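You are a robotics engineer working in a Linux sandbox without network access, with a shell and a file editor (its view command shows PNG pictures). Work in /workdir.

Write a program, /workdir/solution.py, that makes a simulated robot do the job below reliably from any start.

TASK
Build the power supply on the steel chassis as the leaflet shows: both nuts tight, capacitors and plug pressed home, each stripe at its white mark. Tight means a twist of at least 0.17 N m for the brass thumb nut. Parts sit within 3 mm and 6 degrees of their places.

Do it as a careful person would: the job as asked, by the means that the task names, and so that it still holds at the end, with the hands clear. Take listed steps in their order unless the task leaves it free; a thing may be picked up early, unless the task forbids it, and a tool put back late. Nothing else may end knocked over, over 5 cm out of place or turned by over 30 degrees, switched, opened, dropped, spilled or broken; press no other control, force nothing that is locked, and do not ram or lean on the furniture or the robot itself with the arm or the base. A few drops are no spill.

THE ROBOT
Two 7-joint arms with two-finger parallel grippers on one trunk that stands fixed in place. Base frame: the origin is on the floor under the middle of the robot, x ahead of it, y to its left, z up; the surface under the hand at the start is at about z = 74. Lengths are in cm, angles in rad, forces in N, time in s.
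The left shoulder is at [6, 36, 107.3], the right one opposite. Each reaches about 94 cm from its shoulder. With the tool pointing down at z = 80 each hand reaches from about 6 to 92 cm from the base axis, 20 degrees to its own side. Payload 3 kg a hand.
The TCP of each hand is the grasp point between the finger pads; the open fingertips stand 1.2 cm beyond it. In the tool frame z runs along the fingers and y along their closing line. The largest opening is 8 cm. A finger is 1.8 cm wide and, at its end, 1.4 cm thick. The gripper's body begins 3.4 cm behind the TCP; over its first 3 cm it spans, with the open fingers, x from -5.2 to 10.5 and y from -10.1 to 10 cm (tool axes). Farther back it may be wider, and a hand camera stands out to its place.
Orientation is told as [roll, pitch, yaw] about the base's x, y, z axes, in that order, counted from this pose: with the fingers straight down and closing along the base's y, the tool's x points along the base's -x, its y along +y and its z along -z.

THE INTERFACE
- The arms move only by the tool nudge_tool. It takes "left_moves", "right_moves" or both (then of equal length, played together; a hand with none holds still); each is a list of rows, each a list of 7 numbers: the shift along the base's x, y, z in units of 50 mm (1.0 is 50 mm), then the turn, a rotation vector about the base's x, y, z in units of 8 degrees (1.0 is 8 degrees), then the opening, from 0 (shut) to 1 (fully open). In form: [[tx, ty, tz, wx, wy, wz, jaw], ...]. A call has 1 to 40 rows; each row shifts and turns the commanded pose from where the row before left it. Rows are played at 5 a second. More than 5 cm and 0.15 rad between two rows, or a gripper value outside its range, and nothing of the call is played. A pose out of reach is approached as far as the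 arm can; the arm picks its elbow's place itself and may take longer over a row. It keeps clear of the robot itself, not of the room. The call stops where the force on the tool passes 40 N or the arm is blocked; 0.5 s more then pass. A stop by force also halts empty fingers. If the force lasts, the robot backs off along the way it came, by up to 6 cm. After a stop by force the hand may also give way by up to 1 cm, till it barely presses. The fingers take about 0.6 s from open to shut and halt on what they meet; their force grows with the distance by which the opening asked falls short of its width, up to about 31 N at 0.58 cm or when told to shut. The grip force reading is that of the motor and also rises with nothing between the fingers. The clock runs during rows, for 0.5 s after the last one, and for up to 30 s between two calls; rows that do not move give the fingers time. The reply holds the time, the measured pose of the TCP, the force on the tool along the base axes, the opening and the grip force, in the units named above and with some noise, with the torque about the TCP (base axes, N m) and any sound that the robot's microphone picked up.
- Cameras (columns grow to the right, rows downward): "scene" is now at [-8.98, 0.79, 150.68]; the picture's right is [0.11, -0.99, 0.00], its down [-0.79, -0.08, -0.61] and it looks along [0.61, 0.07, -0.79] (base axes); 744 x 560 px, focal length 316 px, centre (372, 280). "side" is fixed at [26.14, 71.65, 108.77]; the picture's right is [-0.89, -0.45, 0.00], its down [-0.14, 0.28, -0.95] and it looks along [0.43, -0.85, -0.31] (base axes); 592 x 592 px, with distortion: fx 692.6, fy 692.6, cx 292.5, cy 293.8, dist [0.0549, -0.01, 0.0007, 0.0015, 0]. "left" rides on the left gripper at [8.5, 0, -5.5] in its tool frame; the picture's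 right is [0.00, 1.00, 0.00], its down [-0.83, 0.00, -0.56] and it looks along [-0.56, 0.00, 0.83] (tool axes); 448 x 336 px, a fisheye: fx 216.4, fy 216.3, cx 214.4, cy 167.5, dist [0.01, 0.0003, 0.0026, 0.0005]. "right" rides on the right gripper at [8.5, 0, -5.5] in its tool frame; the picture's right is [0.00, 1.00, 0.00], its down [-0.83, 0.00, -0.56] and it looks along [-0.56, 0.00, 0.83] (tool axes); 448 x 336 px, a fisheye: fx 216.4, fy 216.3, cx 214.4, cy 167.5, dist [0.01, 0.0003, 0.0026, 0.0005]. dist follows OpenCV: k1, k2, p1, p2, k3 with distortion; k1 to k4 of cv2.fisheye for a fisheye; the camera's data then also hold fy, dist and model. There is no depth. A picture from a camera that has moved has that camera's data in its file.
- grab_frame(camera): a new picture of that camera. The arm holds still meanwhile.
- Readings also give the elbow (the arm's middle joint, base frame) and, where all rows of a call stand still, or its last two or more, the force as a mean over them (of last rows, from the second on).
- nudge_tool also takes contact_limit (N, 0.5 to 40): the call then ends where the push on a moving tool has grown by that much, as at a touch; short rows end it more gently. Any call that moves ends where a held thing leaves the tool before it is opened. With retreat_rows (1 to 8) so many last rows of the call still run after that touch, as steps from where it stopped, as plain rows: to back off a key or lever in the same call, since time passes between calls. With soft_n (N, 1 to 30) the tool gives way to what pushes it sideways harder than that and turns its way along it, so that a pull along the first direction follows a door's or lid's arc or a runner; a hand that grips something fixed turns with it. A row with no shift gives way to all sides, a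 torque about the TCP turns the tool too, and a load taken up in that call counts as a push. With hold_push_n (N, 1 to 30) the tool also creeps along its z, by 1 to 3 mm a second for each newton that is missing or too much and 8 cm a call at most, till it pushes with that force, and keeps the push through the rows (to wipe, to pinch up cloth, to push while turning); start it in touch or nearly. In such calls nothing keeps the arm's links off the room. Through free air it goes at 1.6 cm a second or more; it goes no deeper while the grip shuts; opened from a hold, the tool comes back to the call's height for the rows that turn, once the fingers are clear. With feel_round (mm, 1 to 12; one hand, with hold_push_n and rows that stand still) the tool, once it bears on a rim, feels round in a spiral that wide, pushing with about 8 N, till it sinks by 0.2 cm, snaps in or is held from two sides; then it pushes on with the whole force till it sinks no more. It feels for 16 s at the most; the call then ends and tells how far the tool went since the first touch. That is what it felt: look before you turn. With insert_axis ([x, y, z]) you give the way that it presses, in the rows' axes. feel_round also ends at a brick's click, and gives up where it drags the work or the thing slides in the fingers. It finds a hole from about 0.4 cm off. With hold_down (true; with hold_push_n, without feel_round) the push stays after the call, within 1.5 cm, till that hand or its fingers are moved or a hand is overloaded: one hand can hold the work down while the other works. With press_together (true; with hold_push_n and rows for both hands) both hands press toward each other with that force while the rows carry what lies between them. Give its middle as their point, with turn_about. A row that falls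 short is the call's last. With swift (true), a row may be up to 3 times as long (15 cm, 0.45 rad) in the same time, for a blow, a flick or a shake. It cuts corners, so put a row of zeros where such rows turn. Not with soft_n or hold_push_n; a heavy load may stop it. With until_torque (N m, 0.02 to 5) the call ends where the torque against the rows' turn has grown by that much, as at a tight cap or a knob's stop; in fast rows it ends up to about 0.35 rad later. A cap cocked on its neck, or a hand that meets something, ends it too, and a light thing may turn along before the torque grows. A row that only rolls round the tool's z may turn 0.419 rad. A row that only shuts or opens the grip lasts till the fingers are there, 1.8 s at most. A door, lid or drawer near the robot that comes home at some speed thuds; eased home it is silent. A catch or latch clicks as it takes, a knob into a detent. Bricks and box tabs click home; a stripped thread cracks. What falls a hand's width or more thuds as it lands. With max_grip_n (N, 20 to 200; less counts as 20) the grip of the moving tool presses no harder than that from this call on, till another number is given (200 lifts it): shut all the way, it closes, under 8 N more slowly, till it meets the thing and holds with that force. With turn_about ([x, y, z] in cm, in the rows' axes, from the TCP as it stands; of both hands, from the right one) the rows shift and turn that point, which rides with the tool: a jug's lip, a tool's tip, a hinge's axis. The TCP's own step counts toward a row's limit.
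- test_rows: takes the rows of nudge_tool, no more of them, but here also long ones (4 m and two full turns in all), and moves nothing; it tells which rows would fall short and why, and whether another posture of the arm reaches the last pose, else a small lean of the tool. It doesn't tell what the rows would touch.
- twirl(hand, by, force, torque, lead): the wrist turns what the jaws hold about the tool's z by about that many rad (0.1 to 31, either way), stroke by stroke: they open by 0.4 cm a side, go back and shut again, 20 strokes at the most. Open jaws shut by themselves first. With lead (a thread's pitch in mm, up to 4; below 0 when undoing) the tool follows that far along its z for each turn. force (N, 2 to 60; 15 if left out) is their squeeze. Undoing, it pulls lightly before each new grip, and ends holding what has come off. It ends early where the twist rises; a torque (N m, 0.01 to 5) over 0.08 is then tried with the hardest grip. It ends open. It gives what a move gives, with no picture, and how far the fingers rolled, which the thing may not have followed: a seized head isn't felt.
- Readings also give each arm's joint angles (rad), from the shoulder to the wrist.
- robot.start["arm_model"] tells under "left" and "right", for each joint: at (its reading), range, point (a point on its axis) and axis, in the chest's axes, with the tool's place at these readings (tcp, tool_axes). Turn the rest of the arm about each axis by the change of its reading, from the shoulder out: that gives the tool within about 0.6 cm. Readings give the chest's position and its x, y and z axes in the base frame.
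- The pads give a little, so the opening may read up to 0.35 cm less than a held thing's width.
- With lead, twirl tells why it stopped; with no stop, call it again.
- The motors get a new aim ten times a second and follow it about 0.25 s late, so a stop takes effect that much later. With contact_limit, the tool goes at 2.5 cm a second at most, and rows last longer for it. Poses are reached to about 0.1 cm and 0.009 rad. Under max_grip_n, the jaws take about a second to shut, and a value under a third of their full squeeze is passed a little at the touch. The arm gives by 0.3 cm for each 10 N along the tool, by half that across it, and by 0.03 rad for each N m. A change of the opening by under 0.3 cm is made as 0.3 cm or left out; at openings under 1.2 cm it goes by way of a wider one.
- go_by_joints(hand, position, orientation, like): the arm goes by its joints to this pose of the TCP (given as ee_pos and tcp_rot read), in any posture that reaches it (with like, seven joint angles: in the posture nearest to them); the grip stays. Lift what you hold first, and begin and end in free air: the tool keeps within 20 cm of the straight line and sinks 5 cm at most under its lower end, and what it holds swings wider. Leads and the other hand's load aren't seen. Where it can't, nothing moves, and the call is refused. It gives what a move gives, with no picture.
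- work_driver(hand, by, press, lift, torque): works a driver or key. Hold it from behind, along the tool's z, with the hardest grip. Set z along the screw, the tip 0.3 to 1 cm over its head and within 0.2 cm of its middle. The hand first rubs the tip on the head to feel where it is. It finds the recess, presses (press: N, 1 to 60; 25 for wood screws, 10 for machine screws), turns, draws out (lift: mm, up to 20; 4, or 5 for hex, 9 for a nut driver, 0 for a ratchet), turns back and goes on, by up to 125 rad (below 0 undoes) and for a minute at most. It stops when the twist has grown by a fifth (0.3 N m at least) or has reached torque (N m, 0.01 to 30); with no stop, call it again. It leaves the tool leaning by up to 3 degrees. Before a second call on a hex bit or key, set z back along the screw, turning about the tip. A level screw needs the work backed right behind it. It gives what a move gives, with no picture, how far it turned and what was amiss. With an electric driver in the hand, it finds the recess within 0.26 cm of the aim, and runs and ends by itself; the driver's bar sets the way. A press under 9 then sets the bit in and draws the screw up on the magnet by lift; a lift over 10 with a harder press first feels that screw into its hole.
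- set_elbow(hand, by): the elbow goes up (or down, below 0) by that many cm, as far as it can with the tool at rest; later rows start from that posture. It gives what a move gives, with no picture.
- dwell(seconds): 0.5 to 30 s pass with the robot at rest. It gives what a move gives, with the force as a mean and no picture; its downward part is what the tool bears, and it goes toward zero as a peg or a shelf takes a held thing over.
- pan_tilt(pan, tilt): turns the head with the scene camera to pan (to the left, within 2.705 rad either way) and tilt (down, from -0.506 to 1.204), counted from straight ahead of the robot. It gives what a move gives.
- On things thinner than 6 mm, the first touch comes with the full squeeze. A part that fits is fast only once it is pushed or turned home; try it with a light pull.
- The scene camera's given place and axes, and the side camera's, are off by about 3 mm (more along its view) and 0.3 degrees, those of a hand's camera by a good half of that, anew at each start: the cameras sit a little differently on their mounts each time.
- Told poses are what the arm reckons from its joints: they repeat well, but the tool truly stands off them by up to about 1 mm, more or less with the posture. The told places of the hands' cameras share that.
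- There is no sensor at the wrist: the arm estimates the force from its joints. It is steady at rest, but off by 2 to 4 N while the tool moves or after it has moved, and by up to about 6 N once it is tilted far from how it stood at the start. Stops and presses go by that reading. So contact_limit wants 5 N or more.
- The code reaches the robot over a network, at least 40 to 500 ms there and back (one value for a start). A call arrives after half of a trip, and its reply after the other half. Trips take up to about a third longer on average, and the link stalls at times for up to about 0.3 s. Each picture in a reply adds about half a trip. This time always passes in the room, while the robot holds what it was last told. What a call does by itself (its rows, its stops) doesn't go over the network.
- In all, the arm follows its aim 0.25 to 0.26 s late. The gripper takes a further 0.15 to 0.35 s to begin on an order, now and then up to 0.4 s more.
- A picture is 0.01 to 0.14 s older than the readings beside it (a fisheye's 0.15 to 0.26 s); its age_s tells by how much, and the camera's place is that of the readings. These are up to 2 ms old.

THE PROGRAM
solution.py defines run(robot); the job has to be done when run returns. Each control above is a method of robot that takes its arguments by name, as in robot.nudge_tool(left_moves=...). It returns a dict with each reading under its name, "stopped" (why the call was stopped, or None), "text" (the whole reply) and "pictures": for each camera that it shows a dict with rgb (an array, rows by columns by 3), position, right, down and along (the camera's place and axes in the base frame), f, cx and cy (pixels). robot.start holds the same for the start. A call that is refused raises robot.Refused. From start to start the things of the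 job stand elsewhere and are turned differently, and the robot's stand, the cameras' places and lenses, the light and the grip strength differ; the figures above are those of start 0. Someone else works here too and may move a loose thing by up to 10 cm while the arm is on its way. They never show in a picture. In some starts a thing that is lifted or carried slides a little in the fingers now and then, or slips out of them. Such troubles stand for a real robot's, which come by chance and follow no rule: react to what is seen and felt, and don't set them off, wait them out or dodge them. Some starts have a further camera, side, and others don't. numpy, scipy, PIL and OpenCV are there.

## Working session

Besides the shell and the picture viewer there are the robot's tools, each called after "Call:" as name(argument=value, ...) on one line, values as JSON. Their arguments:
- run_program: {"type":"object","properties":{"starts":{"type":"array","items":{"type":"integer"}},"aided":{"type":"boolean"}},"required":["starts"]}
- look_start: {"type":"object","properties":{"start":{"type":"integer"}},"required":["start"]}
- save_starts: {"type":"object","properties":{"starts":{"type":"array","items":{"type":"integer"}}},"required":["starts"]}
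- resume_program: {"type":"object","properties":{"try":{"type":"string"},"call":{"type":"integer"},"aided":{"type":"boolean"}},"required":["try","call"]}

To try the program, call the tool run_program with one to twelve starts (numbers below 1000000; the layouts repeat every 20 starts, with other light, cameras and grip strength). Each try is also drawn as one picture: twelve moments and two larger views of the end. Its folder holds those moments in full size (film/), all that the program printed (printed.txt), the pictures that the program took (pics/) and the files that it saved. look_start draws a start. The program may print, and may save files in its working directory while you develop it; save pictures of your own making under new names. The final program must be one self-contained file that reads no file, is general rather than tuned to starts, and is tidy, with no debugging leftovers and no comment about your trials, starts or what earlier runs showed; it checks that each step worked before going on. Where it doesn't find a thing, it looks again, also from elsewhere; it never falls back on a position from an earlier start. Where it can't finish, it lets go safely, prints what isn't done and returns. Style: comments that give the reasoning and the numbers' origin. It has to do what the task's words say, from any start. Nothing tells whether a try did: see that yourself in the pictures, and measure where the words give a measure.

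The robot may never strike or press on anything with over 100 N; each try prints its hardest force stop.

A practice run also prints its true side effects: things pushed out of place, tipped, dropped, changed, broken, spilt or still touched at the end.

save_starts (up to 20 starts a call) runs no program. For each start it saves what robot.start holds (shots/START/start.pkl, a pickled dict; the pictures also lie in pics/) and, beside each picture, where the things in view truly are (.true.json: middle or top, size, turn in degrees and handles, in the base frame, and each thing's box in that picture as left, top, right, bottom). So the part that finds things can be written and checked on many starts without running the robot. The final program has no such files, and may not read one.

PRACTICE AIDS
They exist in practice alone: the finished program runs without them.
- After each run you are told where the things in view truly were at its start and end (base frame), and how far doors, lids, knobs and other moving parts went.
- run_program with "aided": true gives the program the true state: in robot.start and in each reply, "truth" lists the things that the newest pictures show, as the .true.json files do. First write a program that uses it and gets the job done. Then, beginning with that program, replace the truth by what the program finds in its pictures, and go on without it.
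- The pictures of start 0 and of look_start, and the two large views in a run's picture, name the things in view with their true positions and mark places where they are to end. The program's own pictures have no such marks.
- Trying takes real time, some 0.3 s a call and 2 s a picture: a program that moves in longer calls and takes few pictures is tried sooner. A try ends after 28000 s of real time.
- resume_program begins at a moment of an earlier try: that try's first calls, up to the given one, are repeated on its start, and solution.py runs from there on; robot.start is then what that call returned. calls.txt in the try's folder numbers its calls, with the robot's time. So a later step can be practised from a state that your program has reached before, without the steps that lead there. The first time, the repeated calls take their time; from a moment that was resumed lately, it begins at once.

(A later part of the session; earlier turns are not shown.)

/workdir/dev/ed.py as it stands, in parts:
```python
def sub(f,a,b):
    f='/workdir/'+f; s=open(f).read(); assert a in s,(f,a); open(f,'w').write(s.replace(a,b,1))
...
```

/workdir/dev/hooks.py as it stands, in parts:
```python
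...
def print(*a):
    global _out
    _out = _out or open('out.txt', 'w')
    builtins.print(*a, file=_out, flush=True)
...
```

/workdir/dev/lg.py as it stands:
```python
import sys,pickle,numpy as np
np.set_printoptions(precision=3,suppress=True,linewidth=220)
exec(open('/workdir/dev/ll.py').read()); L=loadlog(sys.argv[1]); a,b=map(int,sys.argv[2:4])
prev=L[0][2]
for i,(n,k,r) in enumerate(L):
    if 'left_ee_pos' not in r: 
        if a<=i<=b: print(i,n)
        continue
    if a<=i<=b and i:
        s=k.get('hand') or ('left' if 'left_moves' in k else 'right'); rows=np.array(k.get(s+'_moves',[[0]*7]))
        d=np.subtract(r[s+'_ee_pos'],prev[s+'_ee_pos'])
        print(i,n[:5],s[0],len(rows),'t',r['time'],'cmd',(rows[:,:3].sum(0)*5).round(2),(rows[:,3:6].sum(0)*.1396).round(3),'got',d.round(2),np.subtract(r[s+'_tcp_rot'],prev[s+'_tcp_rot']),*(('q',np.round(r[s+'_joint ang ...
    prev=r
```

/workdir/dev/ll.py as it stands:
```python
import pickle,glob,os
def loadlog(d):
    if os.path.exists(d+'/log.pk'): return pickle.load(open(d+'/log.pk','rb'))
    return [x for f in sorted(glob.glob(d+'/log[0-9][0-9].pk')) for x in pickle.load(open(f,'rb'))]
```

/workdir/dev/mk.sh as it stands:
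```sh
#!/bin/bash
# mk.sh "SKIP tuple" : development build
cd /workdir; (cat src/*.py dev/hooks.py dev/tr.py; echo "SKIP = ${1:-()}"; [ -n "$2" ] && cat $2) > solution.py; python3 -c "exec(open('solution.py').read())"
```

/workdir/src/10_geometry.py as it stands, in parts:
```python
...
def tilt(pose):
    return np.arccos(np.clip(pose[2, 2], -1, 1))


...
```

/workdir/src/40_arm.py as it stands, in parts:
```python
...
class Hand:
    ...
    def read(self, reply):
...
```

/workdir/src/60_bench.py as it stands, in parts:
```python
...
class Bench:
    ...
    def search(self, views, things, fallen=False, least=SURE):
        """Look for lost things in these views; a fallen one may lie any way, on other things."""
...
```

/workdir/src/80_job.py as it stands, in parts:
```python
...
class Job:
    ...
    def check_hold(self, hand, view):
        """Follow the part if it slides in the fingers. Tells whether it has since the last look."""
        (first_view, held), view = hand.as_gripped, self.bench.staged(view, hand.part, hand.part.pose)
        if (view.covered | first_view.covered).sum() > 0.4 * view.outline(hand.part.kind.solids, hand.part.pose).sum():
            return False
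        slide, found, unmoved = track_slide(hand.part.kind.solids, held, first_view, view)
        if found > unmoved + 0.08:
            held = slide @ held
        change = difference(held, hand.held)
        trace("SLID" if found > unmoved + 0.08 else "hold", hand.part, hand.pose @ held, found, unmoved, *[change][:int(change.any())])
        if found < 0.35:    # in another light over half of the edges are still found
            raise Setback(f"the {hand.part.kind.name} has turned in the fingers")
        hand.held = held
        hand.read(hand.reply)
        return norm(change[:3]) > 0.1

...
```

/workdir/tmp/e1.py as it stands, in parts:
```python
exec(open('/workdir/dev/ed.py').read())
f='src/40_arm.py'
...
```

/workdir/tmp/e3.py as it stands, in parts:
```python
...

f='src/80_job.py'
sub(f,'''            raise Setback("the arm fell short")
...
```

Call:
run_program(starts=[25,33], aided=true)

```text
start 25: the program ran to its end; ended at 846 s after 434 calls; force stops 1, the hardest at 40 N; side effects: none; picture: runs/022_start25/film.png
truly, at the start (base frame, cm): steel chassis middle [51.4, 4.7, 77.1], turned -169.0 degrees; rubber disc middle [40.2, 27.4, 76.3], turned 82.0 degrees; rubber disc middle [47.2, 26.4, 76.3], turned 82.0 degrees; steel disc middle [54.1, 25.5, 76.3], turned 82.0 degrees; ring transformer middle [37.2, -10.6, 75.5], turned -161.0 degrees; finned heat sink middle [28.8, 17.8, 75.0], turned 111.0 degrees; square rectifier middle [61.6, -7.9, 74.9], turned 91.0 degrees; brass thumb nut middle [30.8, -0.7, 75.2], turned -65.0 degrees; brass thumb nut middle [38.1, -30.1, 75.2], turned -15.0 degrees; blue capacitor middle [55.1, -10.3, 75.5], turned 101.0 degrees; blue capacitor middle [49.7, -28.5, 75.5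], turned -140.0 degrees; orange terminal plug middle [43.5, -20.5, 75.9], turned 90.0 degrees; peg board middle [47.2, 26.4, 75.3], turned -98.0 degrees; capacitor block middle [49.3, -20.5, 74.7], turned -90.0 degrees; brown mailer right inner wall middle [42.5, 42.1, 74.1], turned to 0.0 degrees (shut 90.0, open 0.0); brown mailer right lid wing middle [61.5, 52.1, 74.1], turned to 0.0 degrees (shut 90.0, open 0.0)
truly, at the end (base frame, cm): steel chassis middle [50.8, 5.9, 77.1], turned -175.0 degrees; rubber disc middle [40.2, 27.4, 76.3], turned 82.0 degrees; rubber disc middle [47.2, 26.4, 76.3], turned 82.0 degrees; steel disc middle [54.1, 25.5, 76.3], turned 82.0 degrees; ring transformer middle [37.2, -10.6, 75.5], turned -161.0 degrees; finned heat sink middle [50.2, 5.8, 76.6], turned 6.0 degrees; square rectifier middle [50.2, 5.8, 76.8], turned 95.0 degrees; brass thumb nut middle [50.2, 5.8, 77.9], turned -89.0 degrees; brass thumb nut middle [38.1, -30.1, 75.2], turned -15.0 degrees; blue capacitor middle [55.3, -20.5, 77.2], turned 91.0 degrees; blue capacitor middle [49.3, -20.5, 77.2], turned -78.0 degrees; orange terminal plug middle [43.5, -20.5, 75.9], turned 90.0 degrees; brown mailer front wall middle [33.0, 63.0, 74.1], turned to -0.0 degrees (shut 90.0, open 0.0); red banana lead middle [38.5, -55.2, 74.3]; brown mailer right front ear middle [33.1, 51.4, 74.1], turned to -0.0 degrees (shut 90.0, open 0.0); brown mailer middle [42.5, 63.0, 74.1], turned -90.0 degrees
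truly, parts that move: brown mailer right inner wall turns from 90 (shut) to 0 (open) degrees: 0 at the start, 0 to 0 on the way, 0 at the end; brown mailer right lid wing turns from 90 (shut) to 0 (open) degrees: 0 at the start, 0 to 0 on the way, 0 at the end; brown mailer front wall turns from 90 (shut) to 0 (open) degrees: -0 at the start, -0 to -0 on the way, -0 at the end; brown mailer right front ear turns from 90 (shut) to 0 (open) degrees: -0 at the start, -0 to -0 on the way, -0 at the end; brown mailer right outer wall turns from 90 (shut) to 0 (open) degrees: -0 at the start, -0 to -0 on the way, -0 at the end; brown mailer right wall top turns from 90 (shut) to 0 (open) degrees: 0 at the start, 0 to 0 on the way, 0 at the end

start 33: the program ran to its end; ended at 1225 s after 630 calls; force stops 1, the hardest at 40 N; side effects: none; picture: runs/022_start33/film.png
truly, at the start (base frame, cm): steel chassis middle [56.4, -2.2, 77.1], turned -173.0 degrees; rubber disc middle [37.1, 26.3, 76.3], turned 77.0 degrees; rubber disc middle [43.9, 24.7, 76.3], turned 77.0 degrees; steel disc middle [50.7, 23.1, 76.3], turned 77.0 degrees; ring transformer middle [45.4, 11.0, 75.5], turned -167.0 degrees; finned heat sink middle [37.1, -0.6, 75.0], turned -101.0 degrees; square rectifier middle [37.4, -9.4, 74.9], turned -119.0 degrees; brass thumb nut middle [44.2, -15.2, 75.2], turned -149.0 degrees; brass thumb nut middle [38.5, -18.1, 75.2], turned -112.0 degrees; blue capacitor middle [62.8, -16.1, 77.2], turned 97.0 degrees; blue capacitor middle [61.2, -27.9, 75.5], turned 171.0 degrees; orange terminal plug middle [48.2, -28.4, 74.7], turned -68.0 degrees; blue banana plug middle [55.7, -40.6, 74.6], turned 90.0 degrees; blue banana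 plug middle [55.7, -45.8, 74.6], turned 90.0 degrees; capacitor block middle [56.9, -16.8, 74.7], turned -83.0 degrees; peg board middle [43.9, 24.7, 75.3], turned -103.0 degrees
truly, at the end (base frame, cm): steel chassis middle [56.3, -2.5, 77.1], turned -175.0 degrees; rubber disc middle [37.1, 26.3, 76.3], turned 77.0 degrees; rubber disc middle [43.9, 24.7, 76.3], turned 77.0 degrees; steel disc middle [50.7, 23.1, 76.3], turned 77.0 degrees; ring transformer middle [45.4, 11.0, 75.5], turned -167.0 degrees; finned heat sink middle [55.7, -2.6, 76.6], turned -175.0 degrees; square rectifier middle [55.7, -2.6, 76.8], turned -176.0 degrees; brass thumb nut middle [36.9, -20.7, 75.2], turned -172.0 degrees; brass thumb nut middle [55.7, -2.6, 77.9], turned -151.0 degrees; blue capacitor middle [62.8, -16.1, 77.2], turned 97.0 degrees; blue capacitor middle [57.0, -16.9, 77.2], turned 127.0 degrees; orange terminal plug middle [51.1, -17.5, 75.9], turned 96.0 degrees; brown mailer front wall middle [38.0, 63.0, 74.1], turned to -0.0 degrees (shut 90.0, open 0.0); brown mailer right front ear middle [38.1, 51.4, 74.1], turned to -0.0 degrees (shut 90.0, open 0.0); red banana lead middle [43.5, -55.2, 74.3]; brown mailer left front ear middle [38.1, 74.6, 74.1], turned to -0.0 degrees (shut 90.0, open 0.0)
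truly, parts that move: brown mailer front wall turns from 90 (shut) to 0 (open) degrees: -0 at the start, -0 to -0 on the way, -0 at the end; brown mailer right front ear turns from 90 (shut) to 0 (open) degrees: -0 at the start, -0 to -0 on the way, -0 at the end; brown mailer left front ear turns from 90 (shut) to 0 (open) degrees: -0 at the start, -0 to -0 on the way, -0 at the end; brown mailer right inner wall turns from 90 (shut) to 0 (open) degrees: 0 at the start, 0 to 0 on the way, 0 at the end; brown mailer right wall top turns from 90 (shut) to 0 (open) degrees: 0 at the start, 0 to 0 on the way, 0 at the end; brown mailer right back ear turns from 90 (shut) to 0 (open) degrees: 0 at the start, 0 to 0 on the way, 0 at the end
```

```bash
cd /workdir && for k in 25 33; do echo == $k; grep -n -E "SHOVE|Setback|force|wring|twirl|nut on" runs/022_start$k/out.txt | cut -c1-260; done
```

```text
== 25
26:#71 SHOVE heat s [28.66 17.79 1.06] err[-.14 -.01 .06] y111 [23.59 16.43 1.34] [26.48 17.21 1.34]
27:Setback: there is no room to grip the heat sink.
40:#142 SHOVE rectif [61.55 -7.88 .75] err[-.05 .02 -.15] y91 [62.59 -11.74 1.34] [61.81 -8.84 1.34]
41:Setback: there is no room to grip the rectifier.
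54:#194 SHOVE thumb  [30.74 -.69 1.01] err[-.06 .01 -.19] [26.49 -.69 1.34] [30.99 -.69 1.34]
55:   [198 nudge_tool t=345.8] the force on the tool passed its limit at 40 N (the readings are from after the stop) | 
56:Setback: there is no room to grip the thumb nut.
67:#239 nut on l p[50.72 4.65 5.68] F[-0.5 -0.5  1.3] w2.41 -0.25
68:   [240 twirl t=441.8]  | fingers rolled: 9.425 / strokes: 4
74:   [257 twirl t=529.1]  | fingers rolled: 20.595 / strokes: 7
75:   [258 twirl t=582.7] the twist at the wrist rose to the torque asked for | fingers rolled: 7.906 / strokes: 6
76:#258 twirl l p[50.13 5.78 5.62] F[-0.1 -0.4  1. ] w3.55 -0.08
77:#280 wring 0.05 [.19 .35 .31 .31 .30 .24 .18 .15 .17 .29 .24 .25 .01]
== 33
26:#79 SHOVE heat s [37.14 -.58 .98] err[.04 .02 -.02] y-101 [31.89 -.58 1.34] [34.89 -.58 1.34]
27:Setback: there is no room to grip the heat sink.
40:#136 SHOVE rectif [37.41 -9.43 .76] err[.01 -.03 -.14] y-119 [33.54 -8.39 1.34] [36.44 -9.17 1.34]
41:Setback: there is no room to grip the rectifier.
54:#187 SHOVE thumb  [44.27 -15.21 1.09] err[.07 -.01 -.11] [44.27 -12.21 1.34] [44.27 -18.71 1.34]
55:Setback: there is no room to grip the thumb nut.
65:#234 nut on r p[55.86 -2.35 5.74] F[-3.5  1.2  4.7] w2.4 -0.21
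66:   [235 twirl t=463.2]  | fingers rolled: 9.425 / strokes: 4
72:   [252 twirl t=555.5]  | fingers rolled: 20.071 / strokes: 7
73:   [253 twirl t=604.6] the twist at the wrist rose to the torque asked for | fingers rolled: 8.378 / strokes: 5
74:#253 twirl r p[55.74 -2.48 5.31] F[-0.9  0.5  0.3] w3.9 -0.35
75:#268 wring 0.08 [.19 .23 .36 .30 .44 .39]
86:   [307 nudge_tool t=687.8] the force on the tool passed its limit at 40 N (the readings are from after the stop) | 
96:Setback: the thumb nut has turned in the fingers.
107:Setback: the thumb nut has turned in the fingers.
```

```bash
cd /workdir && sed -n '52,82p' runs/022_start25/out.txt | cut -c1-200; python3 dev/lg.py runs/022_start25 194 202; echo; sed -n '78,125p' runs/022_start33/out.txt | cut -c1-200; python3 dev/lg.py runs/022_start33 303 310
```

```text
#194 part rectif [50.84 4.62 2.76] err[.04 .02 -.04] y101 0.67 0.88 1.36 [.05 .01 .03 -.00 -.00 .01]
#194 seated? [-.02 -.01 .03] 0.50
#194 SHOVE thumb  [30.74 -.69 1.01] err[-.06 .01 -.19] [26.49 -.69 1.34] [30.99 -.69 1.34]
   [198 nudge_tool t=345.8] the force on the tool passed its limit at 40 N (the readings are from after the stop) | 
Setback: there is no room to grip the thumb nut.
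#214 search thumb nut [32.02 -.74 1.17] err[-.08 -.04 -.03] tilt 0 [.70]
#214 move ===== thumb nut left screw grip 0 gap 0.80 bite 0.90 cost 1.98 [32.02 -.74 2.55 -.28 -.00 .00] [50.82 4.61 5.25 -.09 -.00 .00]
#217 base chassi [51.33 4.74 3.11] err[-.07 .04 .01] y-169 0.88 [-.09 .05 .01 .00 .00 -.00]
#220 part thumb  [31.97 -.70 1.20] err[-.13 .00 -.00] 0.93 0.93 1.71 [-.05 .04 -.00 -.00 .00 .00]
#224 part thumb  [31.98 -.70 1.18] err[-.12 .00 -.02] 0.90 0.88 1.64 [.01 .00 -.02 .00 .00 .00]
#227 shut l p[31.94 -.74 2.51] F[-0.1  1.   1.2] w2.41 [-.04 -.04 -.02 -.00 .00 -.00]
#229 grip thumb  [31.97 -.75 1.18] err[-.03 .05 -.02]
#234 hold thumb  [50.79 4.61 5.32] err[-.01 .01 .02] 0.86 0.86
   [238 nudge_tool t=410.1] touch | 
   [239 nudge_tool t=411.6] touch | 
#239 nut on l p[50.72 4.65 5.68] F[-0.5 -0.5  1.3] w2.41 -0.25
   [240 twirl t=441.8]  | fingers rolled: 9.425 / strokes: 4
#240 down l p[50.64 4.74 5.61] F[-0.1 -0.5  1.4] w3.83 [-.08 -.10 -.38]
#249 base chassi [51.24 4.87 3.10] err[-.06 -.03 .00] y-169 0.88 [-.09 .14 .00 .00 .00 -.00]
#249 part thumb  [50.64 4.75 4.25] err[-.06 .05 -.05] 0.89 0.90 1.43 [-.03 .02 .35 -.00 -.00 -.00]
#249 seated? [.01 -.00 .35] 0.00
#252 base chassi [51.21 4.89 3.09] err[-.09 -.01 -.01] y-169 0.88 [-.03 .01 -.01 -.00 .00 .00]
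   [257 twirl t=529.1]  | fingers rolled: 20.595 / strokes: 7
   [258 twirl t=582.7] the twist at the wrist rose to the torque asked for | fingers rolled: 7.906 / strokes: 6
#258 twirl l p[50.13 5.78 5.62] F[-0.1 -0.4  1. ] w3.55 -0.08
#280 wring 0.05 [.19 .35 .31 .31 .30 .24 .18 .15 .17 .29 .24 .25 .01]
#290 base chassi [50.70 5.86 3.10] err[-.10 -.04 -.00] y-175 0.86 [-.62 1.75 -.00 .00 .00 -.10]
#290 part thumb  [50.12 5.83 3.89] err[-.08 .03 -.01] 0.86 0.88 1.41 [-.49 1.05 -.01 .00 -.00 .00]
#301 block [.89 490.52] [.93 680.92] [.54 259.27] [.61 325.07]
#301 move ===== capacitor right lay grip 0 gap 0.80 bite 0.79 cost 3.16 [50.44 -28.01 1.48 .69 .17 .00] [31.46 -21.08 1.48 2.79 .17 .00]
#304 part capaci [49.70 -28.47 1.48] err[-.00 .03 -.02] y-140 t90 0.94 0.94 1.09 [-.05 .09 .00 .14 .12 .01]
194 grab_frame
195 nudge r 14 t 339.7 cmd [-22.04  -4.84  -3.27] [ 0.007 -0.002  1.37 ] got [-22.02  -4.86  -3.29] [ 0.001 -0.01   1.368] p [26.51, -0.71, 80.18] F [2.7, 0.7, 1.1] w 0.0  
196 nudge r 2 t 340.8 cmd [ 0.    0.   -1.45] [0. 0. 0.] got [-0.01  0.01 -1.46] [ 0.002 -0.001 -0.001] p [26.5, -0.7, 78.72] F [0.8, -0.6, 0.5] w 0.0  
197 nudge r 9 t 343.3 cmd [-0.01  0.01 -3.4 ] [-0.004  0.     0.003] got [ 0.07  0.05 -3.41] [0. 0. 0.] p [26.57, -0.65, 75.31] F [0.8, -0.2, 2.1] w 0.0  {'contact_limit': 10}
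198 nudge r 19 t 345.8 cmd [ 4.42 -0.04  0.01] [-0.004  0.     0.003] got [1.99 0.   0.05] [0.    0.009 0.001] p [28.56, -0.65, 75.36] F [0.0, 1.2, 1.3] w 1.0 STOP {'contact_limit': 10}
199 nudge r 7 t 347.7 cmd [0. 0. 3.] [0. 0. 0.] got [ 0.04 -0.02  3.05] [ 0.     0.    -0.002] p [28.6, -0.67, 78.41] F [0.6, -1.1, -0.9] w 0.0  
200 dwell r 1 t 349.3 cmd [0 0 0] [0. 0. 0.] got [ 0.    0.01 -0.01] [0. 0. 0.] p [28.6, -0.66, 78.4] F [0.5, -1.1, -0.9] w 0.0  {'seconds': 1}
201 nudge r 3 t 350.9 cmd [0. 0. 0.] [0. 0. 0.] got [0. 0. 0.] [0.    0.002 0.   ] p [28.6, -0.66, 78.4] F [0.5, -1.0, -1.0] w 0.8  
202 nudge r 7 t 352.8 cmd [0. 0. 3.] [0. 0. 0.] got [-0.02 -0.01  2.98] [ 0.    -0.002  0.   ] p [28.58, -0.67, 81.38] F [1.2, 1.3, 0.9] w 0.8  

#286 block [.92 596.77] [.94 402.66] [.49 298.72] [.93 402.94]
#286 move ===== thumb nut right lay grip 0 gap 0.80 bite 0.75 cost 2.86 [44.31 -22.12 1.34 1.57 -.00 .00] [38.17 -21.43 1.34 2.61 -.00 .00]
#289 part thumb  [44.26 -20.80 1.27] err[-.04 .00 .07] t90 0.69 0.69 1.07 [-.06 -.03 -.00 -.00 .00 .00]
#293 part thumb  [44.27 -20.81 1.19] err[-.03 -.01 -.01] t90 0.75 0.80 1.12 [-.00 -.01 -.07 .00 -.00 .00]
   [295 nudge_tool t=672.4] touch | 
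#296 shut r p[44.33 -22.09 1.26] F[0.3 1.7 1.5] w2.24 [.06 .07 -.00 .00 .00 .00]
#298 grip thumb  [44.32 -20.81 1.19] err[.02 -.01 -.01] t90
#303 hold thumb  [37.01 -20.74 1.98] err[.01 -.04 .08] t90 0.81 0.81
   [307 nudge_tool t=687.8] the force on the tool passed its limit at 40 N (the readings are from after the stop) | 
   [308 nudge_tool t=689.3] touch | 
#308 down r p[38.13 -21.45 1.26] F[-2.3  0.3  1. ] w2.24 [.05 .04 .07]
#315 part thumb  [36.96 -20.78 1.12] err[-.04 .02 -.08] t90 0.78 0.74 1.12 [-.06 .03 -.13 .00 .01 -.01]
#315 move ===== thumb nut right lay grip 0 gap 0.80 bite 0.50 cost 5.35 [38.12 -21.47 1.97 -.54 .96 .00] [37.61 -21.10 2.54 2.62 -.62 .00]
#318 part thumb  [36.94 -20.78 1.28] err[-.06 .02 .08] t90 0.82 0.82 0.91 [-.02 .01 -.00 -.00 .00 -.00]
#322 part thumb  [36.95 -20.78 1.26] err[-.05 .02 .06] t90 0.82 0.82 0.78 [.00 -.01 -.01 .00 -.00 .00]
#325 shut r p[38.05 -21.48 1.94] F[-2.4  0.   2.2] w2.24 [-.06 -.01 -.01 -.00 -.00 -.00]
#327 grip thumb  [36.93 -20.81 1.26] err[.03 -.01 .06] t90
#334 hold thumb  [37.02 -20.75 1.94] err[.12 -.05 .04] 0.33 0.33
Setback: the thumb nut has turned in the fingers.
   [343 nudge_tool t=754.8] touch | 
   [344 nudge_tool t=756.4] touch | 
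#355 search thumb nut [36.95 -20.79 1.12] err[.05 .01 -.08] t90 tilt 90 [1.03]
#361 block [.93 596.12] [.93 397.23] [.50 297.36] [.93 397.44]
#361 move ===== thumb nut right lay grip 0 gap 0.80 bite 0.50 cost 7.89 [38.12 -21.47 1.97 -.53 .96 .00] [37.35 -12.36 2.55 2.09 -.61 -.00]
#364 part thumb  [36.91 -20.74 1.27] err[.01 .06 .07] t90 0.82 0.82 1.00 [-.04 .06 -.00 -.00 -.00 -.00]
#368 part thumb  [36.92 -20.75 1.25] err[.02 .05 .05] t90 0.82 0.83 0.82 [.02 -.01 -.02 .00 .00 -.00]
#371 shut r p[38.11 -21.42 1.93] F[-1.2  1.8  1.2] w2.24 [.03 .02 -.02 .00 .00 .00]
#373 grip thumb  [36.94 -20.72 1.25] err[.04 -.02 .05] t90
#380 hold thumb  [37.04 -11.73 1.93] err[.04 -.03 .03] 0.31 0.31
Setback: the thumb nut has turned in the fingers.
   [387 nudge_tool t=836.6] touch | 
   [388 nudge_tool t=838.1] touch | 
#399 search thumb nut [37.04 -20.68 1.12] err[.04 .02 -.08] t90 tilt 90 [.89]
#405 block [.93 597.89] [.95 401.51] [.51 302.52] [.95 401.86]
#405 move ===== thumb nut right lay grip 0 gap 0.80 bite 0.75 cost 4.03 [38.21 -21.35 1.34 2.62 -.00 .00] [37.19 -12.77 1.34 1.57 -.00 .00]
#408 part thumb  [37.03 -20.69 1.26] err[.03 .01 .06] t90 0.69 0.69 0.86 [-.01 -.01 .00 .00 -.00 -.00]
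#412 part thumb  [37.05 -20.70 1.19] err[.05 .00 -.01] t90 0.75 0.80 0.95 [.03 -.01 -.07 -.00 .00 .00]
#415 shut r p[38.26 -21.40 1.27] F[-1.4  1.3  0.2] w2.24 [.03 -.03 .01 -.00 -.00 .00]
#417 grip thumb  [37.05 -20.71 1.19] err[.05 -.01 -.01] t90
#422 hold thumb  [37.15 -11.45 1.96] err[.05 -.05 .06] t90 0.87 0.87
   [429 nudge_tool t=903.3] touch | 
   [430 nudge_tool t=904.8] touch | 
#430 down r p[37.15 -12.84 1.28] F[-0.6  2.6 -0.7] w2.24 [.02 .04 .06]
#437 part thumb  [37.13 -11.41 1.13] err[.03 -.01 -.07] t90 0.74 0.68 1.20 [-.02 .04 -.13 .00 -.00 -.00]
#437 move ===== thumb nut right lay grip 0 gap 0.80 bite 0.54 cost 5.33 [37.13 -12.76 1.97 1.57 -.61 .00] [37.18 -20.08 2.55 1.31 .95 .00]
#440 part thumb  [37.12 -11.41 1.26] err[.02 -.01 .06] t90 0.71 0.71 0.98 [-.01 -.01 .00 -.00 .00 .00]
#446 part thumb  [37.13 -11.40 1.17] err[.03 .00 -.03] t90 0.76 0.79 1.05 [.00 .01 -.10 -.00 .00 .01]
#449 shut r p[37.11 -12.74 1.88] F[ 0.5  0.8 -1.2] w2.24 [-.03 .01 .01 -.00 .00 -.00]
303 grab_frame
304 nudge r 3 t 684.5 cmd [-0.01 -0.01 -0.47] [ 0.004  0.002 -0.003] got [ 0.05 -0.04 -0.44] [-0.002 -0.012  0.   ] p [38.17, -21.42, 75.6] F [-0.7, 1.6, 0.0] w 2.24  {'contact_limit': 10}
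305 nudge r 1 t 685.4 cmd [-0.05  0.02  0.  ] [0. 0. 0.] got [-0.14  0.01 -0.01] [0. 0. 0.] p [38.03, -21.41, 75.59] F [-0.8, 1.1, 0.9] w 2.24  
306 nudge r 1 t 686.2 cmd [0.07 0.01 0.  ] [0. 0. 0.] got [0.11 0.01 0.  ] [0. 0. 0.] p [38.14, -21.4, 75.59] F [-0.8, 0.9, -0.2] w 2.24  
307 nudge r 5 t 687.8 cmd [ 0.    0.   -0.67] [0. 0. 0.] got [-0.02 -0.04 -0.33] [0. 0. 0.] p [38.12, -21.44, 75.26] F [-1.7, 0.6, -0.3] w 2.24 STOP {'contact_limit': 6}
308 nudge r 6 t 689.3 cmd [ 0.    0.   -0.34] [0. 0. 0.] got [ 0.01 -0.01 -0.01] [-0.002  0.     0.   ] p [38.13, -21.45, 75.25] F [-2.3, 0.3, 1.0] w 2.24 STOP {'contact_limit': 6}
309 nudge r 3 t 690.8 cmd [0. 0. 0.] [0. 0. 0.] got [0.   0.   0.01] [0. 0. 0.] p [38.13, -21.45, 75.26] F [-2.1, 0.4, 0.5] w 3.14  
310 nudge r 7 t 692.9 cmd [0. 0. 3.] [0. 0. 0.] got [ 0.07 -0.02  2.96] [0. 0. 0.] p [38.2, -21.47, 78.22] F [-0.9, 1.8, -0.6] w 3.14  
```

```bash
cd /workdir && cat runs/02[0-2]_*/out.txt runs/019_*/out.txt | grep -E "^#[0-9]+ (hold|SLID)" | python3 -c "
import sys,re,collections
D=collections.defaultdict(list)
for l in sys.stdin:
    m=re.search(r' (\d\.\d\d) (\d\.\d\d)( \[|$)',l)
    if not m: continue
    k=l.split()[2]; f=float(m[1]); D[k].append(f)
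    if f<0.5 or 'SLID' in l: print(l.rstrip()[:170])
for k,v in D.items(): v=sorted(v); print(k,len(v),v[:6],v[len(v)//2])
"
```

```text
#785 SLID rectif [50.23 -.72 4.61] err[.03 .08 -.09] y-9 0.69 0.22 [.01 .00 .42 .00 .01 -.00]
#788 SLID rectif [50.21 -.73 4.83] err[.01 .07 -.07] y-10 0.69 0.24
#1006 hold capaci [59.30 -15.39 4.63] err[.00 .01 .03] y103 0.47 0.45
#1157 SLID capaci [59.30 -15.35 4.99] err[-.70 1.15 .49] y141 t2 0.19 0.10 [-.71 .00 -.11 -.00 -.30 -.00]
#362 SLID steel  [47.59 2.36 6.97] err[-.01 .06 -.13] 0.61 0.48 [-.02 .00 .14 -.00 -.08 .00]
#365 SLID steel  [47.66 2.45 6.82] err[.06 .05 -.18] t5 0.60 0.45
#700 SLID thumb  [59.82 4.00 7.86] err[.02 -.00 -.04] 0.72 0.07 [.00 .00 .23 .00 .00 .00]
#703 SLID thumb  [59.84 3.98 7.92] err[.04 -.02 .02] 0.73 0.06
#334 hold thumb  [37.02 -20.75 1.94] err[.12 -.05 .04] 0.33 0.33
#380 hold thumb  [37.04 -11.73 1.93] err[.04 -.03 .03] 0.31 0.31
#537 SLID plug [51.27 -17.45 3.04] err[.07 .05 -.16] y97 t2 0.78 0.61 [-.23 .00 .34 .00 .04 .00]
#540 SLID plug [51.23 -17.43 3.14] err[.13 .07 -.16] y97 t4 0.78 0.63
rubber 69 [0.52, 0.53, 0.54, 0.55, 0.55, 0.55] 0.73
transf 36 [0.66, 0.68, 0.7, 0.74, 0.74, 0.74] 0.78
heat 33 [0.66, 0.7, 0.7, 0.7, 0.71, 0.77] 0.83
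rectif 31 [0.65, 0.66, 0.66, 0.68, 0.69, 0.69] 0.77
thumb 57 [0.31, 0.33, 0.52, 0.58, 0.62, 0.68] 0.79
plug 43 [0.55, 0.58, 0.58, 0.62, 0.63, 0.64] 0.8
capaci 167 [0.19, 0.47, 0.5, 0.59, 0.6, 0.6] 0.82
steel 31 [0.51, 0.51, 0.51, 0.58, 0.58, 0.59] 0.7
```

```bash
cd /workdir && cat src/30_vision.py
```

```text
# ---------------------------------------------------------------------------- pictures

def cast(solids, pose, camera, rays):
    """Which face each ray (3 x n, camera axes) meets, 0 for none, and at what distance."""
    seen_from = (inv(pose) @ camera).astype(np.float32)
    eye, rays = seen_from[:3, 3], seen_from[:3, :3] @ rays
    rays[rays == 0] = 1e-9
    face = np.zeros(rays.shape[1], np.int16)
    depth = np.full(rays.shape[1], 1e4, np.float32)
    paints = list(dict.fromkeys(solid.paint for solid in solids))
    for solid in solids:
        middle, half = (solid.low + solid.high) / 2 - eye, (solid.high - solid.low) / 2
        tangent = middle @ middle - half @ half     # only rays through its bounding ball count
        some = np.flatnonzero(middle @ rays > (np.sqrt(tangent) if tangent > 0 else -1e4))
        way = rays[:, some]
        centre, reach = middle[:, None] / way, np.abs(half[:, None] / way)
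        enter, leave = centre - reach, centre + reach
        if solid.round:
            flat = way[0] ** 2 + way[1] ** 2
            nearest = (middle[0] * way[0] + middle[1] * way[1]) / flat
            chord = half[0] ** 2 * flat - (middle[0] * way[1] - middle[1] * way[0]) ** 2
            chord = np.sign(chord) * np.sqrt(np.abs(chord)) / flat
            enter[:2], leave[:2] = nearest - chord, nearest + chord
        first = enter.max(0)
        hit = (first > 0) & (first < leave.min(0)) & (first < depth[some])
        side = enter[:, hit].argmax(0) if solid.faceted else 0
        face[some[hit]] = 1 + 3 * paints.index(solid.paint) + side
        depth[some[hit]] = first[hit]
    return face, depth


class Lens(namedtuple("Lens", "fx fy cx cy dist width height")):
    """A hand camera's fisheye, after OpenCV's model."""

    def stretch(self, angle):
        return 1 + sum(k * angle ** (2 * i + 2) for i, k in enumerate(self.dist))

    def rays(self, u, v):
        x, y = (np.ravel(u) - self.cx) / self.fx, (np.ravel(v) - self.cy) / self.fy
        angle = radius = np.hypot(x, y) + 1e-9
        for _ in range(3):
            angle = radius / self.stretch(angle)
        side = np.sin(angle) / radius
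        return np.array([x * side, y * side, np.cos(angle)], np.float32)

    def pixels(self, points):
        x, y, z = np.moveaxis(points, -1, 0)
        radius = np.hypot(x, y) + 1e-9
        angle = np.arctan2(radius, z)
        scale = angle * self.stretch(angle) / radius
        return np.stack([self.cx + self.fx * scale * x, self.cy + self.fy * scale * y], -1)

    @lru_cache(maxsize=4)
    def all_rays(self):
        return self.rays(*np.meshgrid(np.arange(self.width), np.arange(self.height)))


def told_camera(picture):
    pose = shift(*picture["position"])
    axes = np.array([picture["right"], picture["down"], picture["along"]]).T
    pose[:3, :3] = Rotation.from_matrix(axes).as_matrix()
    return pose


def blurred(image, sigma):
    return cv2.GaussianBlur(image, (0, 0), sigma)


def spread_out(image, radius):
    """The greatest value within so many pixels."""
    ball = cv2.getStructuringElement(cv2.MORPH_ELLIPSE, (2 * round(radius) + 1,) * 2)
    return cv2.dilate(image.astype(np.float32), ball)


# Red and blue over green, after a white balance on the fingers, as measured on the kit; and the
# same for its glossy parts where the lamp's glare washes them out.
TINTS = {"grey": (1.0, 1.0), "mat": (0.84, 1.03), "green": (0.57, 0.71), "blue": (0.8, 1.5),
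         "orange": (1.94, 0.43), "brass": (1.25, 0.47), "wood": (1.32, 0.66)}
GLARED = {"green": (0.84, 0.81), "blue": (0.95, 1.35), "orange": (1.65, 0.66), "brass": (1.06, 0.56)}


class View:
    """A hand camera's picture and its pose. clear tells which pixels are to be looked at; scenery,
    by numbers below 0, which faces of known things they show; alike, where those have the colour
    of the thing looked for; covered, where they hide it."""

    def __init__(self, picture, side, tool, mount, opening):
        self.rgb = picture["rgb"].astype(np.float32)
        height, width = self.rgb.shape[:2]
        self.lens = Lens(picture["f"], picture["fy"], picture["cx"], picture["cy"],
                         tuple(picture["dist"]), width, height)
        self.side, self.tool, self.camera = side, tool, tool @ mount
        # The lens's circle ends about 60 degrees off its axis.
        self.clear = self.lens.all_rays()[2].reshape(height, width) > np.cos(57 * DEG)
        self.scenery = np.zeros((height, width), np.int16)
        self.alike, self.covered = np.zeros((2, height, width), bool)
        self.hand = palm_solids() + finger_solids(opening)
        self.hide(self.hand, tool)
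        self.colours = self.sort_colours(self.outline(finger_solids(opening), tool))
        self.edges = self.find_edges()

    def find_edges(self):
        """Each pixel's edge, as a vector at twice its angle: the same in any light, on any background."""
        across, down = slopes(blurred(self.rgb, 1.0))
        doubled = np.dstack([dot(across, across) - dot(down, down), 2 * dot(across, down)])
        size = norm(doubled, axis=-1)
        return doubled / (blurred(size, 2) + 4 * np.median(size[self.clear]))[..., None]

    def sort_colours(self, fingers):
        """A mask for each colour's name, and the log of the brightness over the picture's median."""
        smooth = np.log(blurred(self.rgb, 0.8) + 3)
        smooth -= np.median(smooth[fingers], 0)
        red, light, blue = np.moveaxis(smooth - np.median(smooth[self.clear][:, 1]), -1, 0)
        misses = [np.hypot(red - light - np.log(r), blue - light - np.log(b))
                  for r, b in (*TINTS.values(), *GLARED.values())]
        nearest, nearest_of_all = np.argmin(misses[:len(TINTS)], 0), np.argmin(misses, 0)
        masks = {name: nearest == i for i, name in enumerate(TINTS)}
        for i, name in enumerate(GLARED, len(TINTS)):
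            masks[name] |= nearest_of_all == i
        # Rubber has about 0.45 of the median brightness; under 0.3 a faint tint is only grain.
        masks["dark"] = masks["grey"] & (light < np.log(0.66)) | masks["mat"] & (light < np.log(0.3))
        masks["grey"] &= ~masks["dark"]
        return {"light": light, **masks}

    def faces_and_depth(self, solids, pose):
        return [image.reshape(self.clear.shape) for image in cast(solids, pose, self.camera, self.lens.all_rays())]

    def outline(self, solids, pose):
        return self.faces_and_depth(solids, pose)[0] > 0

    def hide(self, solids, pose):
        self.clear = self.clear & (spread_out(self.outline(solids, pose), 2) == 0)

    def within(self, mask):
        """A copy of this view that shows only these pixels."""
        part = copy(self)
        part.clear = self.clear & mask
        return part

    def pixels(self, points):
        return self.lens.pixels(apply(inv(self.camera), points))

    def on_level(self, u, v, z):
        """Where the rays of these pixels cross the height z."""
        rays = (self.camera[:3, :3] @ self.lens.rays(u, v)).T
        reach = (z - self.camera[2, 3]) / np.minimum(rays[:, 2], -1e-3)
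        return self.camera[:3, 3] + reach[:, None] * rays


def slopes(image):
    return [cv2.Sobel(image, cv2.CV_32F, dx, 1 - dx, ksize=1, scale=0.5) for dx in (1, 0)]


def dot(a, b):
    return np.einsum("...c,...c->...", a, b)


class Patch:
    """The part of a view around one thing, shrunk by a whole factor, to compare drawings with."""

    # Four rays a pixel, each in a row and a column of its own: edges move in quarter pixels.
    SAMPLES = np.array([[-1, -3], [3, -1], [1, 3], [-3, 1]]) / 8

    def __init__(self, view, solids, pose, shrink):
        self.view, self.shrink = view, shrink
        frame = list(product(*np.linspace(*bounds(solids), 4).T))
        frame = view.pixels(apply(pose, frame))
        size = view.lens.width, view.lens.height
        left, top = np.clip(frame.min(0) - 9 * shrink, 0, size).astype(int)
        right, bottom = np.clip(frame.max(0) + 9 * shrink, 0, size).astype(int)
        self.size = rows, columns = (bottom - top) // shrink, (right - left) // shrink
        self.usable = min(self.size) > 12
        if not self.usable:
            return
        cut = np.s_[top:top + rows * shrink, left:left + columns * shrink]
        rgb, clear = (cv2.resize(image[cut].astype(np.float32), (columns, rows),
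                                 interpolation=cv2.INTER_AREA) for image in (view.rgb, view.clear))
        self.rgb = blurred(rgb, 0.7)
        self.clear = (blurred(clear, 0.7) > 0.95).astype(np.float32)
        self.blur = np.hypot(0.7, 0.7 / shrink)     # ours, and about the lens's own
        u, v = np.meshgrid(left + (np.arange(columns) + 0.5) * shrink - 0.5,
                           top + (np.arange(rows) + 0.5) * shrink - 0.5)
        self.rays = np.hstack([view.lens.rays(u + du * shrink, v + dv * shrink)
                               for du, dv in self.SAMPLES])
        self.scenery = view.scenery[v.astype(int), u.astype(int)]

    def shares(self, solids, pose):
        """How much of each pixel each face takes, and the distance of the nearest surface."""
        face, depth = cast(solids, pose, self.view.camera, self.rays)
        face = face.reshape(4, *self.size)
        face = np.where(face > 0, face, self.scenery)
        shares = {k: blurred((face == k).sum(0, dtype=np.uint8) * np.float32(0.25), self.blur)
                  for k in np.unique(face)}
        depth = depth.reshape(4, *self.size).min(0)
        return shares, np.where(depth < 1e3, depth, cv2.erode(depth, np.ones((7, 7), np.uint8)))

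    def colours(self, shares):
        """Each face's colour as this picture has it: one by least squares, then its shading."""
        table = np.array([share.ravel() for share in shares.values()])
        seen = table * self.clear.ravel()
        rgb = self.rgb.reshape(-1, 3)
        mean = rgb.mean(0)
        steady = 0.2 * np.eye(len(table), dtype=np.float32)
        plain = mean + np.linalg.solve(seen @ table.T + steady, seen @ (rgb - mean))
        rest = (rgb - table.T @ plain).reshape(self.rgb.shape)
        colours = {}
        for (k, share), colour in zip(shares.items(), plain):
            pure = np.square(np.square(share)) * self.clear
            if pure.sum() > 12:
                weight = cv2.blur(pure, (11, 11))[..., None] + 0.02
                colour = colour + cv2.blur(rest * pure[..., None], (11, 11)) / weight
            colours[k] = colour
        return colours

    def drawing(self, shares):
        """The faces in their colours, and those slopes of that which would move with the thing."""
        thing, scenery = np.zeros((2, *self.rgb.shape), np.float32)
        uncovered = np.full(self.size, 1e-4, np.float32)
        for k, colour in self.colours(shares).items():
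            if k > 0:
                thing += shares[k][..., None] * colour
            else:
                scenery += shares[k][..., None] * colour
                uncovered += shares[k]
        behind = scenery / uncovered[..., None]
        return thing + scenery, [own + rim[..., None] * behind for own, rim in zip(slopes(thing), slopes(uncovered))]

    def equations(self, solids, pose, pivot):
        """Normal equations for the shift, and the turn about pivot, that fit the drawing better."""
        shares, depth = self.shares(solids, pose)
        drawing, (across, down) = self.drawing(shares)
        miss = self.rgb - drawing
        edge = dot(across, across) + dot(down, down)
        # Faint and strong edges count alike, down to the grain of about 3 grey levels a pixel;
        # an edge that misses by over half a pixel counts less. The factor 4 makes ten pixels
        # of outline one reading that is good to 0.3 pixels.
        weight = self.clear / 4 / (blurred(edge, 1.5) + 9 + 4 * blurred(dot(miss, miss), 1.5))
        use = (depth < 1e3) & (edge > 2) & (weight > 0)
        rays = self.rays.reshape(3, 4, *self.size)[:, 0, use].T
        points = rays * depth[use][:, None].astype(float)
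        lens, axes = self.view.lens, self.view.camera[:3, :3]
        here = lens.pixels(points)
        flow = np.stack([lens.pixels(points + 0.01 * axis) - here for axis in axes], -1)
        flow /= 0.01 * self.shrink
        lever = apply(self.view.camera, points) - pivot
        flow = np.concatenate([flow, np.cross(lever[:, None], flow)], -1)
        change = -(across[use][..., None] * flow[:, :1] + down[use][..., None] * flow[:, 1:])
        # What another colour of a face would explain as well says nothing about the pose.
        table = np.array([share[use] for share in shares.values()])
        normal = (table * weight[use]) @ table.T
        normal += np.diag([(share * share * weight)[~use].sum() + 1e-4 for share in shares.values()])
        taken = np.linalg.solve(normal, (table * weight[use]) @ change.reshape(-1, 18))
        weighted = (change - (table.T @ taken).reshape(-1, 3, 6)) * weight[use][:, None, None]
        weighted = weighted.reshape(-1, 6)
        return weighted.T @ change.reshape(-1, 6), weighted.T @ miss[use].ravel()

    def agreement(self, solids, pose):
        """How many edge pixels the drawing explains, and how many there are on and by the thing."""
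        shares, depth = self.shares(solids, pose)
        real = slopes(self.rgb)
        edge = sum(dot(s, s) for s in real)
        miss = sum(dot(a - b, a - b) for a, b in zip(real, slopes(self.drawing(shares)[0])))
        grain = 5 * np.quantile(edge, 0.2)      # a fifth of any patch is plain
        edge, miss = np.maximum(edge - grain, 0), np.maximum(miss - grain, 0)
        weight = self.clear * (depth < 1e3) / (blurred(np.maximum(edge, miss), 1.5) + 40)
        return np.array([((edge - miss) * weight).sum(), (edge * weight).sum()]) * self.shrink


Fit = namedtuple("Fit", "pose gain share information")


def fit(solids, guess, views, spread, frame=None, shrinks=(2, 1), rounds=6):
    """Move a drawing of the solids from the guess until it lies on the pictures.

    spread says how far the guess may be off along and about the axes of frame (by default the
    base's axes at the thing's origin). Gives the pose, how many of the edges it explains, their
    share of all, and the inverse covariance of the six steps.
    """
    frame = shift(*guess[:3, 3]) if frame is None else frame
    prior = np.diag(1 / np.maximum(spread, 1e-5) ** 2)
    steps, pose, information, patches = np.zeros(6), guess, np.zeros((6, 6)), []
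    for shrink in shrinks:
        patches = [p for p in (Patch(view, solids, pose, shrink) for view in views) if p.usable]
        for _ in range(rounds if patches else 0):
            axes = np.zeros((6, 6))
            axes[:3, :3] = frame[:3, :3]
            axes[3:, 3:] = frame[:3, :3] @ np.c_[turn(0, *steps[4:])[:3, :2], [0, 0, 1]]
            parts = [p.equations(solids, pose, apply(frame, steps[:3])) for p in patches]
            information = axes.T @ sum(part[0] for part in parts) @ axes
            pull = axes.T @ sum(part[1] for part in parts) - prior @ steps
            # The fitted shading takes up part of a miss, so the plain step falls short.
            step = 1.2 * np.linalg.solve(information + prior, pull)
            steps += step
            pose = frame @ shift(*steps[:3]) @ turn(*steps[3:]) @ inv(frame) @ guess
            if step @ information @ step < 0.1:
                break
    gain, edges = sum((p.agreement(solids, pose) for p in patches), np.array([0.0, 10.0]))
    return Fit(pose, gain, gain / edges, information)


def track_slide(solids, held, before, after):
    """How a part has slid between the pads from one view to another, by where its edges went.

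    held is its pose in the tool's axes in the first view. Gives the slide in those axes, and
    the share of its edges that is found again with that slide and without any.
    """
    own, hand = (before.faces_and_depth(shape, pose)[1]
                 for shape, pose in ((solids, before.tool @ held), (before.hand, before.tool)))
    own = np.where(own < 1e3, own, -spread_out(-own, 2))
    shown = (own < -spread_out(-hand, 2)) & (spread_out(before.covered | after.covered, 2) == 0)
    old, new = before.edges * shown[..., None], after.edges
    v, u = np.unravel_index(np.argsort(norm(old, axis=-1), None)[-900::2], own.shape)
    mount = inv(before.tool) @ before.camera
    points = apply(mount, before.lens.rays(u, v).T * np.minimum(own[v, u], 20)[:, None])
    middle = points.mean(0)

    def poses(slides):
        """Slides are along x, along z, and a tip about the closing line."""
        pose = np.tile(np.eye(4), (len(slides), 1, 1))
        pose[:, :3, :3] = Rotation.from_rotvec(np.outer(slides[:, 2], Y)).as_matrix()
        pose[:, [0, 2], 3] = slides[:, :2]
        return shift(*middle) @ pose @ shift(*-middle)

    def found_again(slides, field):
        seen = (inv(mount) @ poses(slides)).astype(np.float32)
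        seen = points.astype(np.float32) @ seen[:, :3, :3].transpose(0, 2, 1) + seen[:, None, :3, 3]
        there = cv2.remap(field, before.lens.pixels(seen).astype(np.float32), None, cv2.INTER_LINEAR)
        return np.tensordot(there, old[v, u]) / np.square(old[v, u]).sum()

    # From a grid of about two pixels, the best twenty are refined by ever smaller steps. Of
    # slides that look alike from the camera, the one straight down is the likeliest.
    step = np.array([0.12, 0.12, 0.08])
    slides = step * list(product(range(-12, 13), range(-10, 18), range(-6, 7)))
    down_x, _, down_z = after.tool[2, :3]
    for blur in 1.5, 1, 0.5, 0.1:
        oddness = 0.15 * (abs(slides @ [down_z, -down_x, 0]) + abs(slides[:, 2]))
        best = slides[np.argsort(oddness - found_again(slides, blurred(new, blur)))[:20]]
        step = step / 2
        slides = best[:, None] + step * list(product(range(-2, 3), repeat=3))
        slides = np.unique(slides.reshape(-1, 3).round(5), axis=0)
    return poses(best)[0], *found_again(np.array([best[0], np.zeros(3)]), new)
```

```bash
cd /workdir && python3 - <<'E'
exec(open('dev/ed.py').read())
sub('src/80_job.py','''        if found < 0.35:    # in another light over half of the edges are still found
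''','''        # In another light half of the edges are still found; a third, if a shiny part was tipped.
        if found < (0.35 if abs(tilt(first_view.tool @ held) - tilt(hand.part.pose)) < 1 else 0.25):
''')
E
cat dev/ed.py; grep -n "another light" -A2 src/80_job.py; dev/mk.sh; rm -rf old/src_c8; cp -r src old/src_c8
```

```text
def sub(f,a,b):
    f='/workdir/'+f; s=open(f).read(); assert a in s,(f,a); open(f,'w').write(s.replace(a,b,1))
def cut(f,a,b,new):
    f='/workdir/'+f; s=open(f).read(); i=s.index(a); j=s.index(b,i) if b else len(s); open(f,'w').write(s[:i]+new+s[j:])
213:        # In another light half of the edges are still found; a third, if a shiny part was tipped.
214-        if found < (0.35 if abs(tilt(first_view.tool @ held) - tilt(hand.part.pose)) < 1 else 0.25):
215-            raise Setback(f"the {hand.part.kind.name} has turned in the fingers")
```

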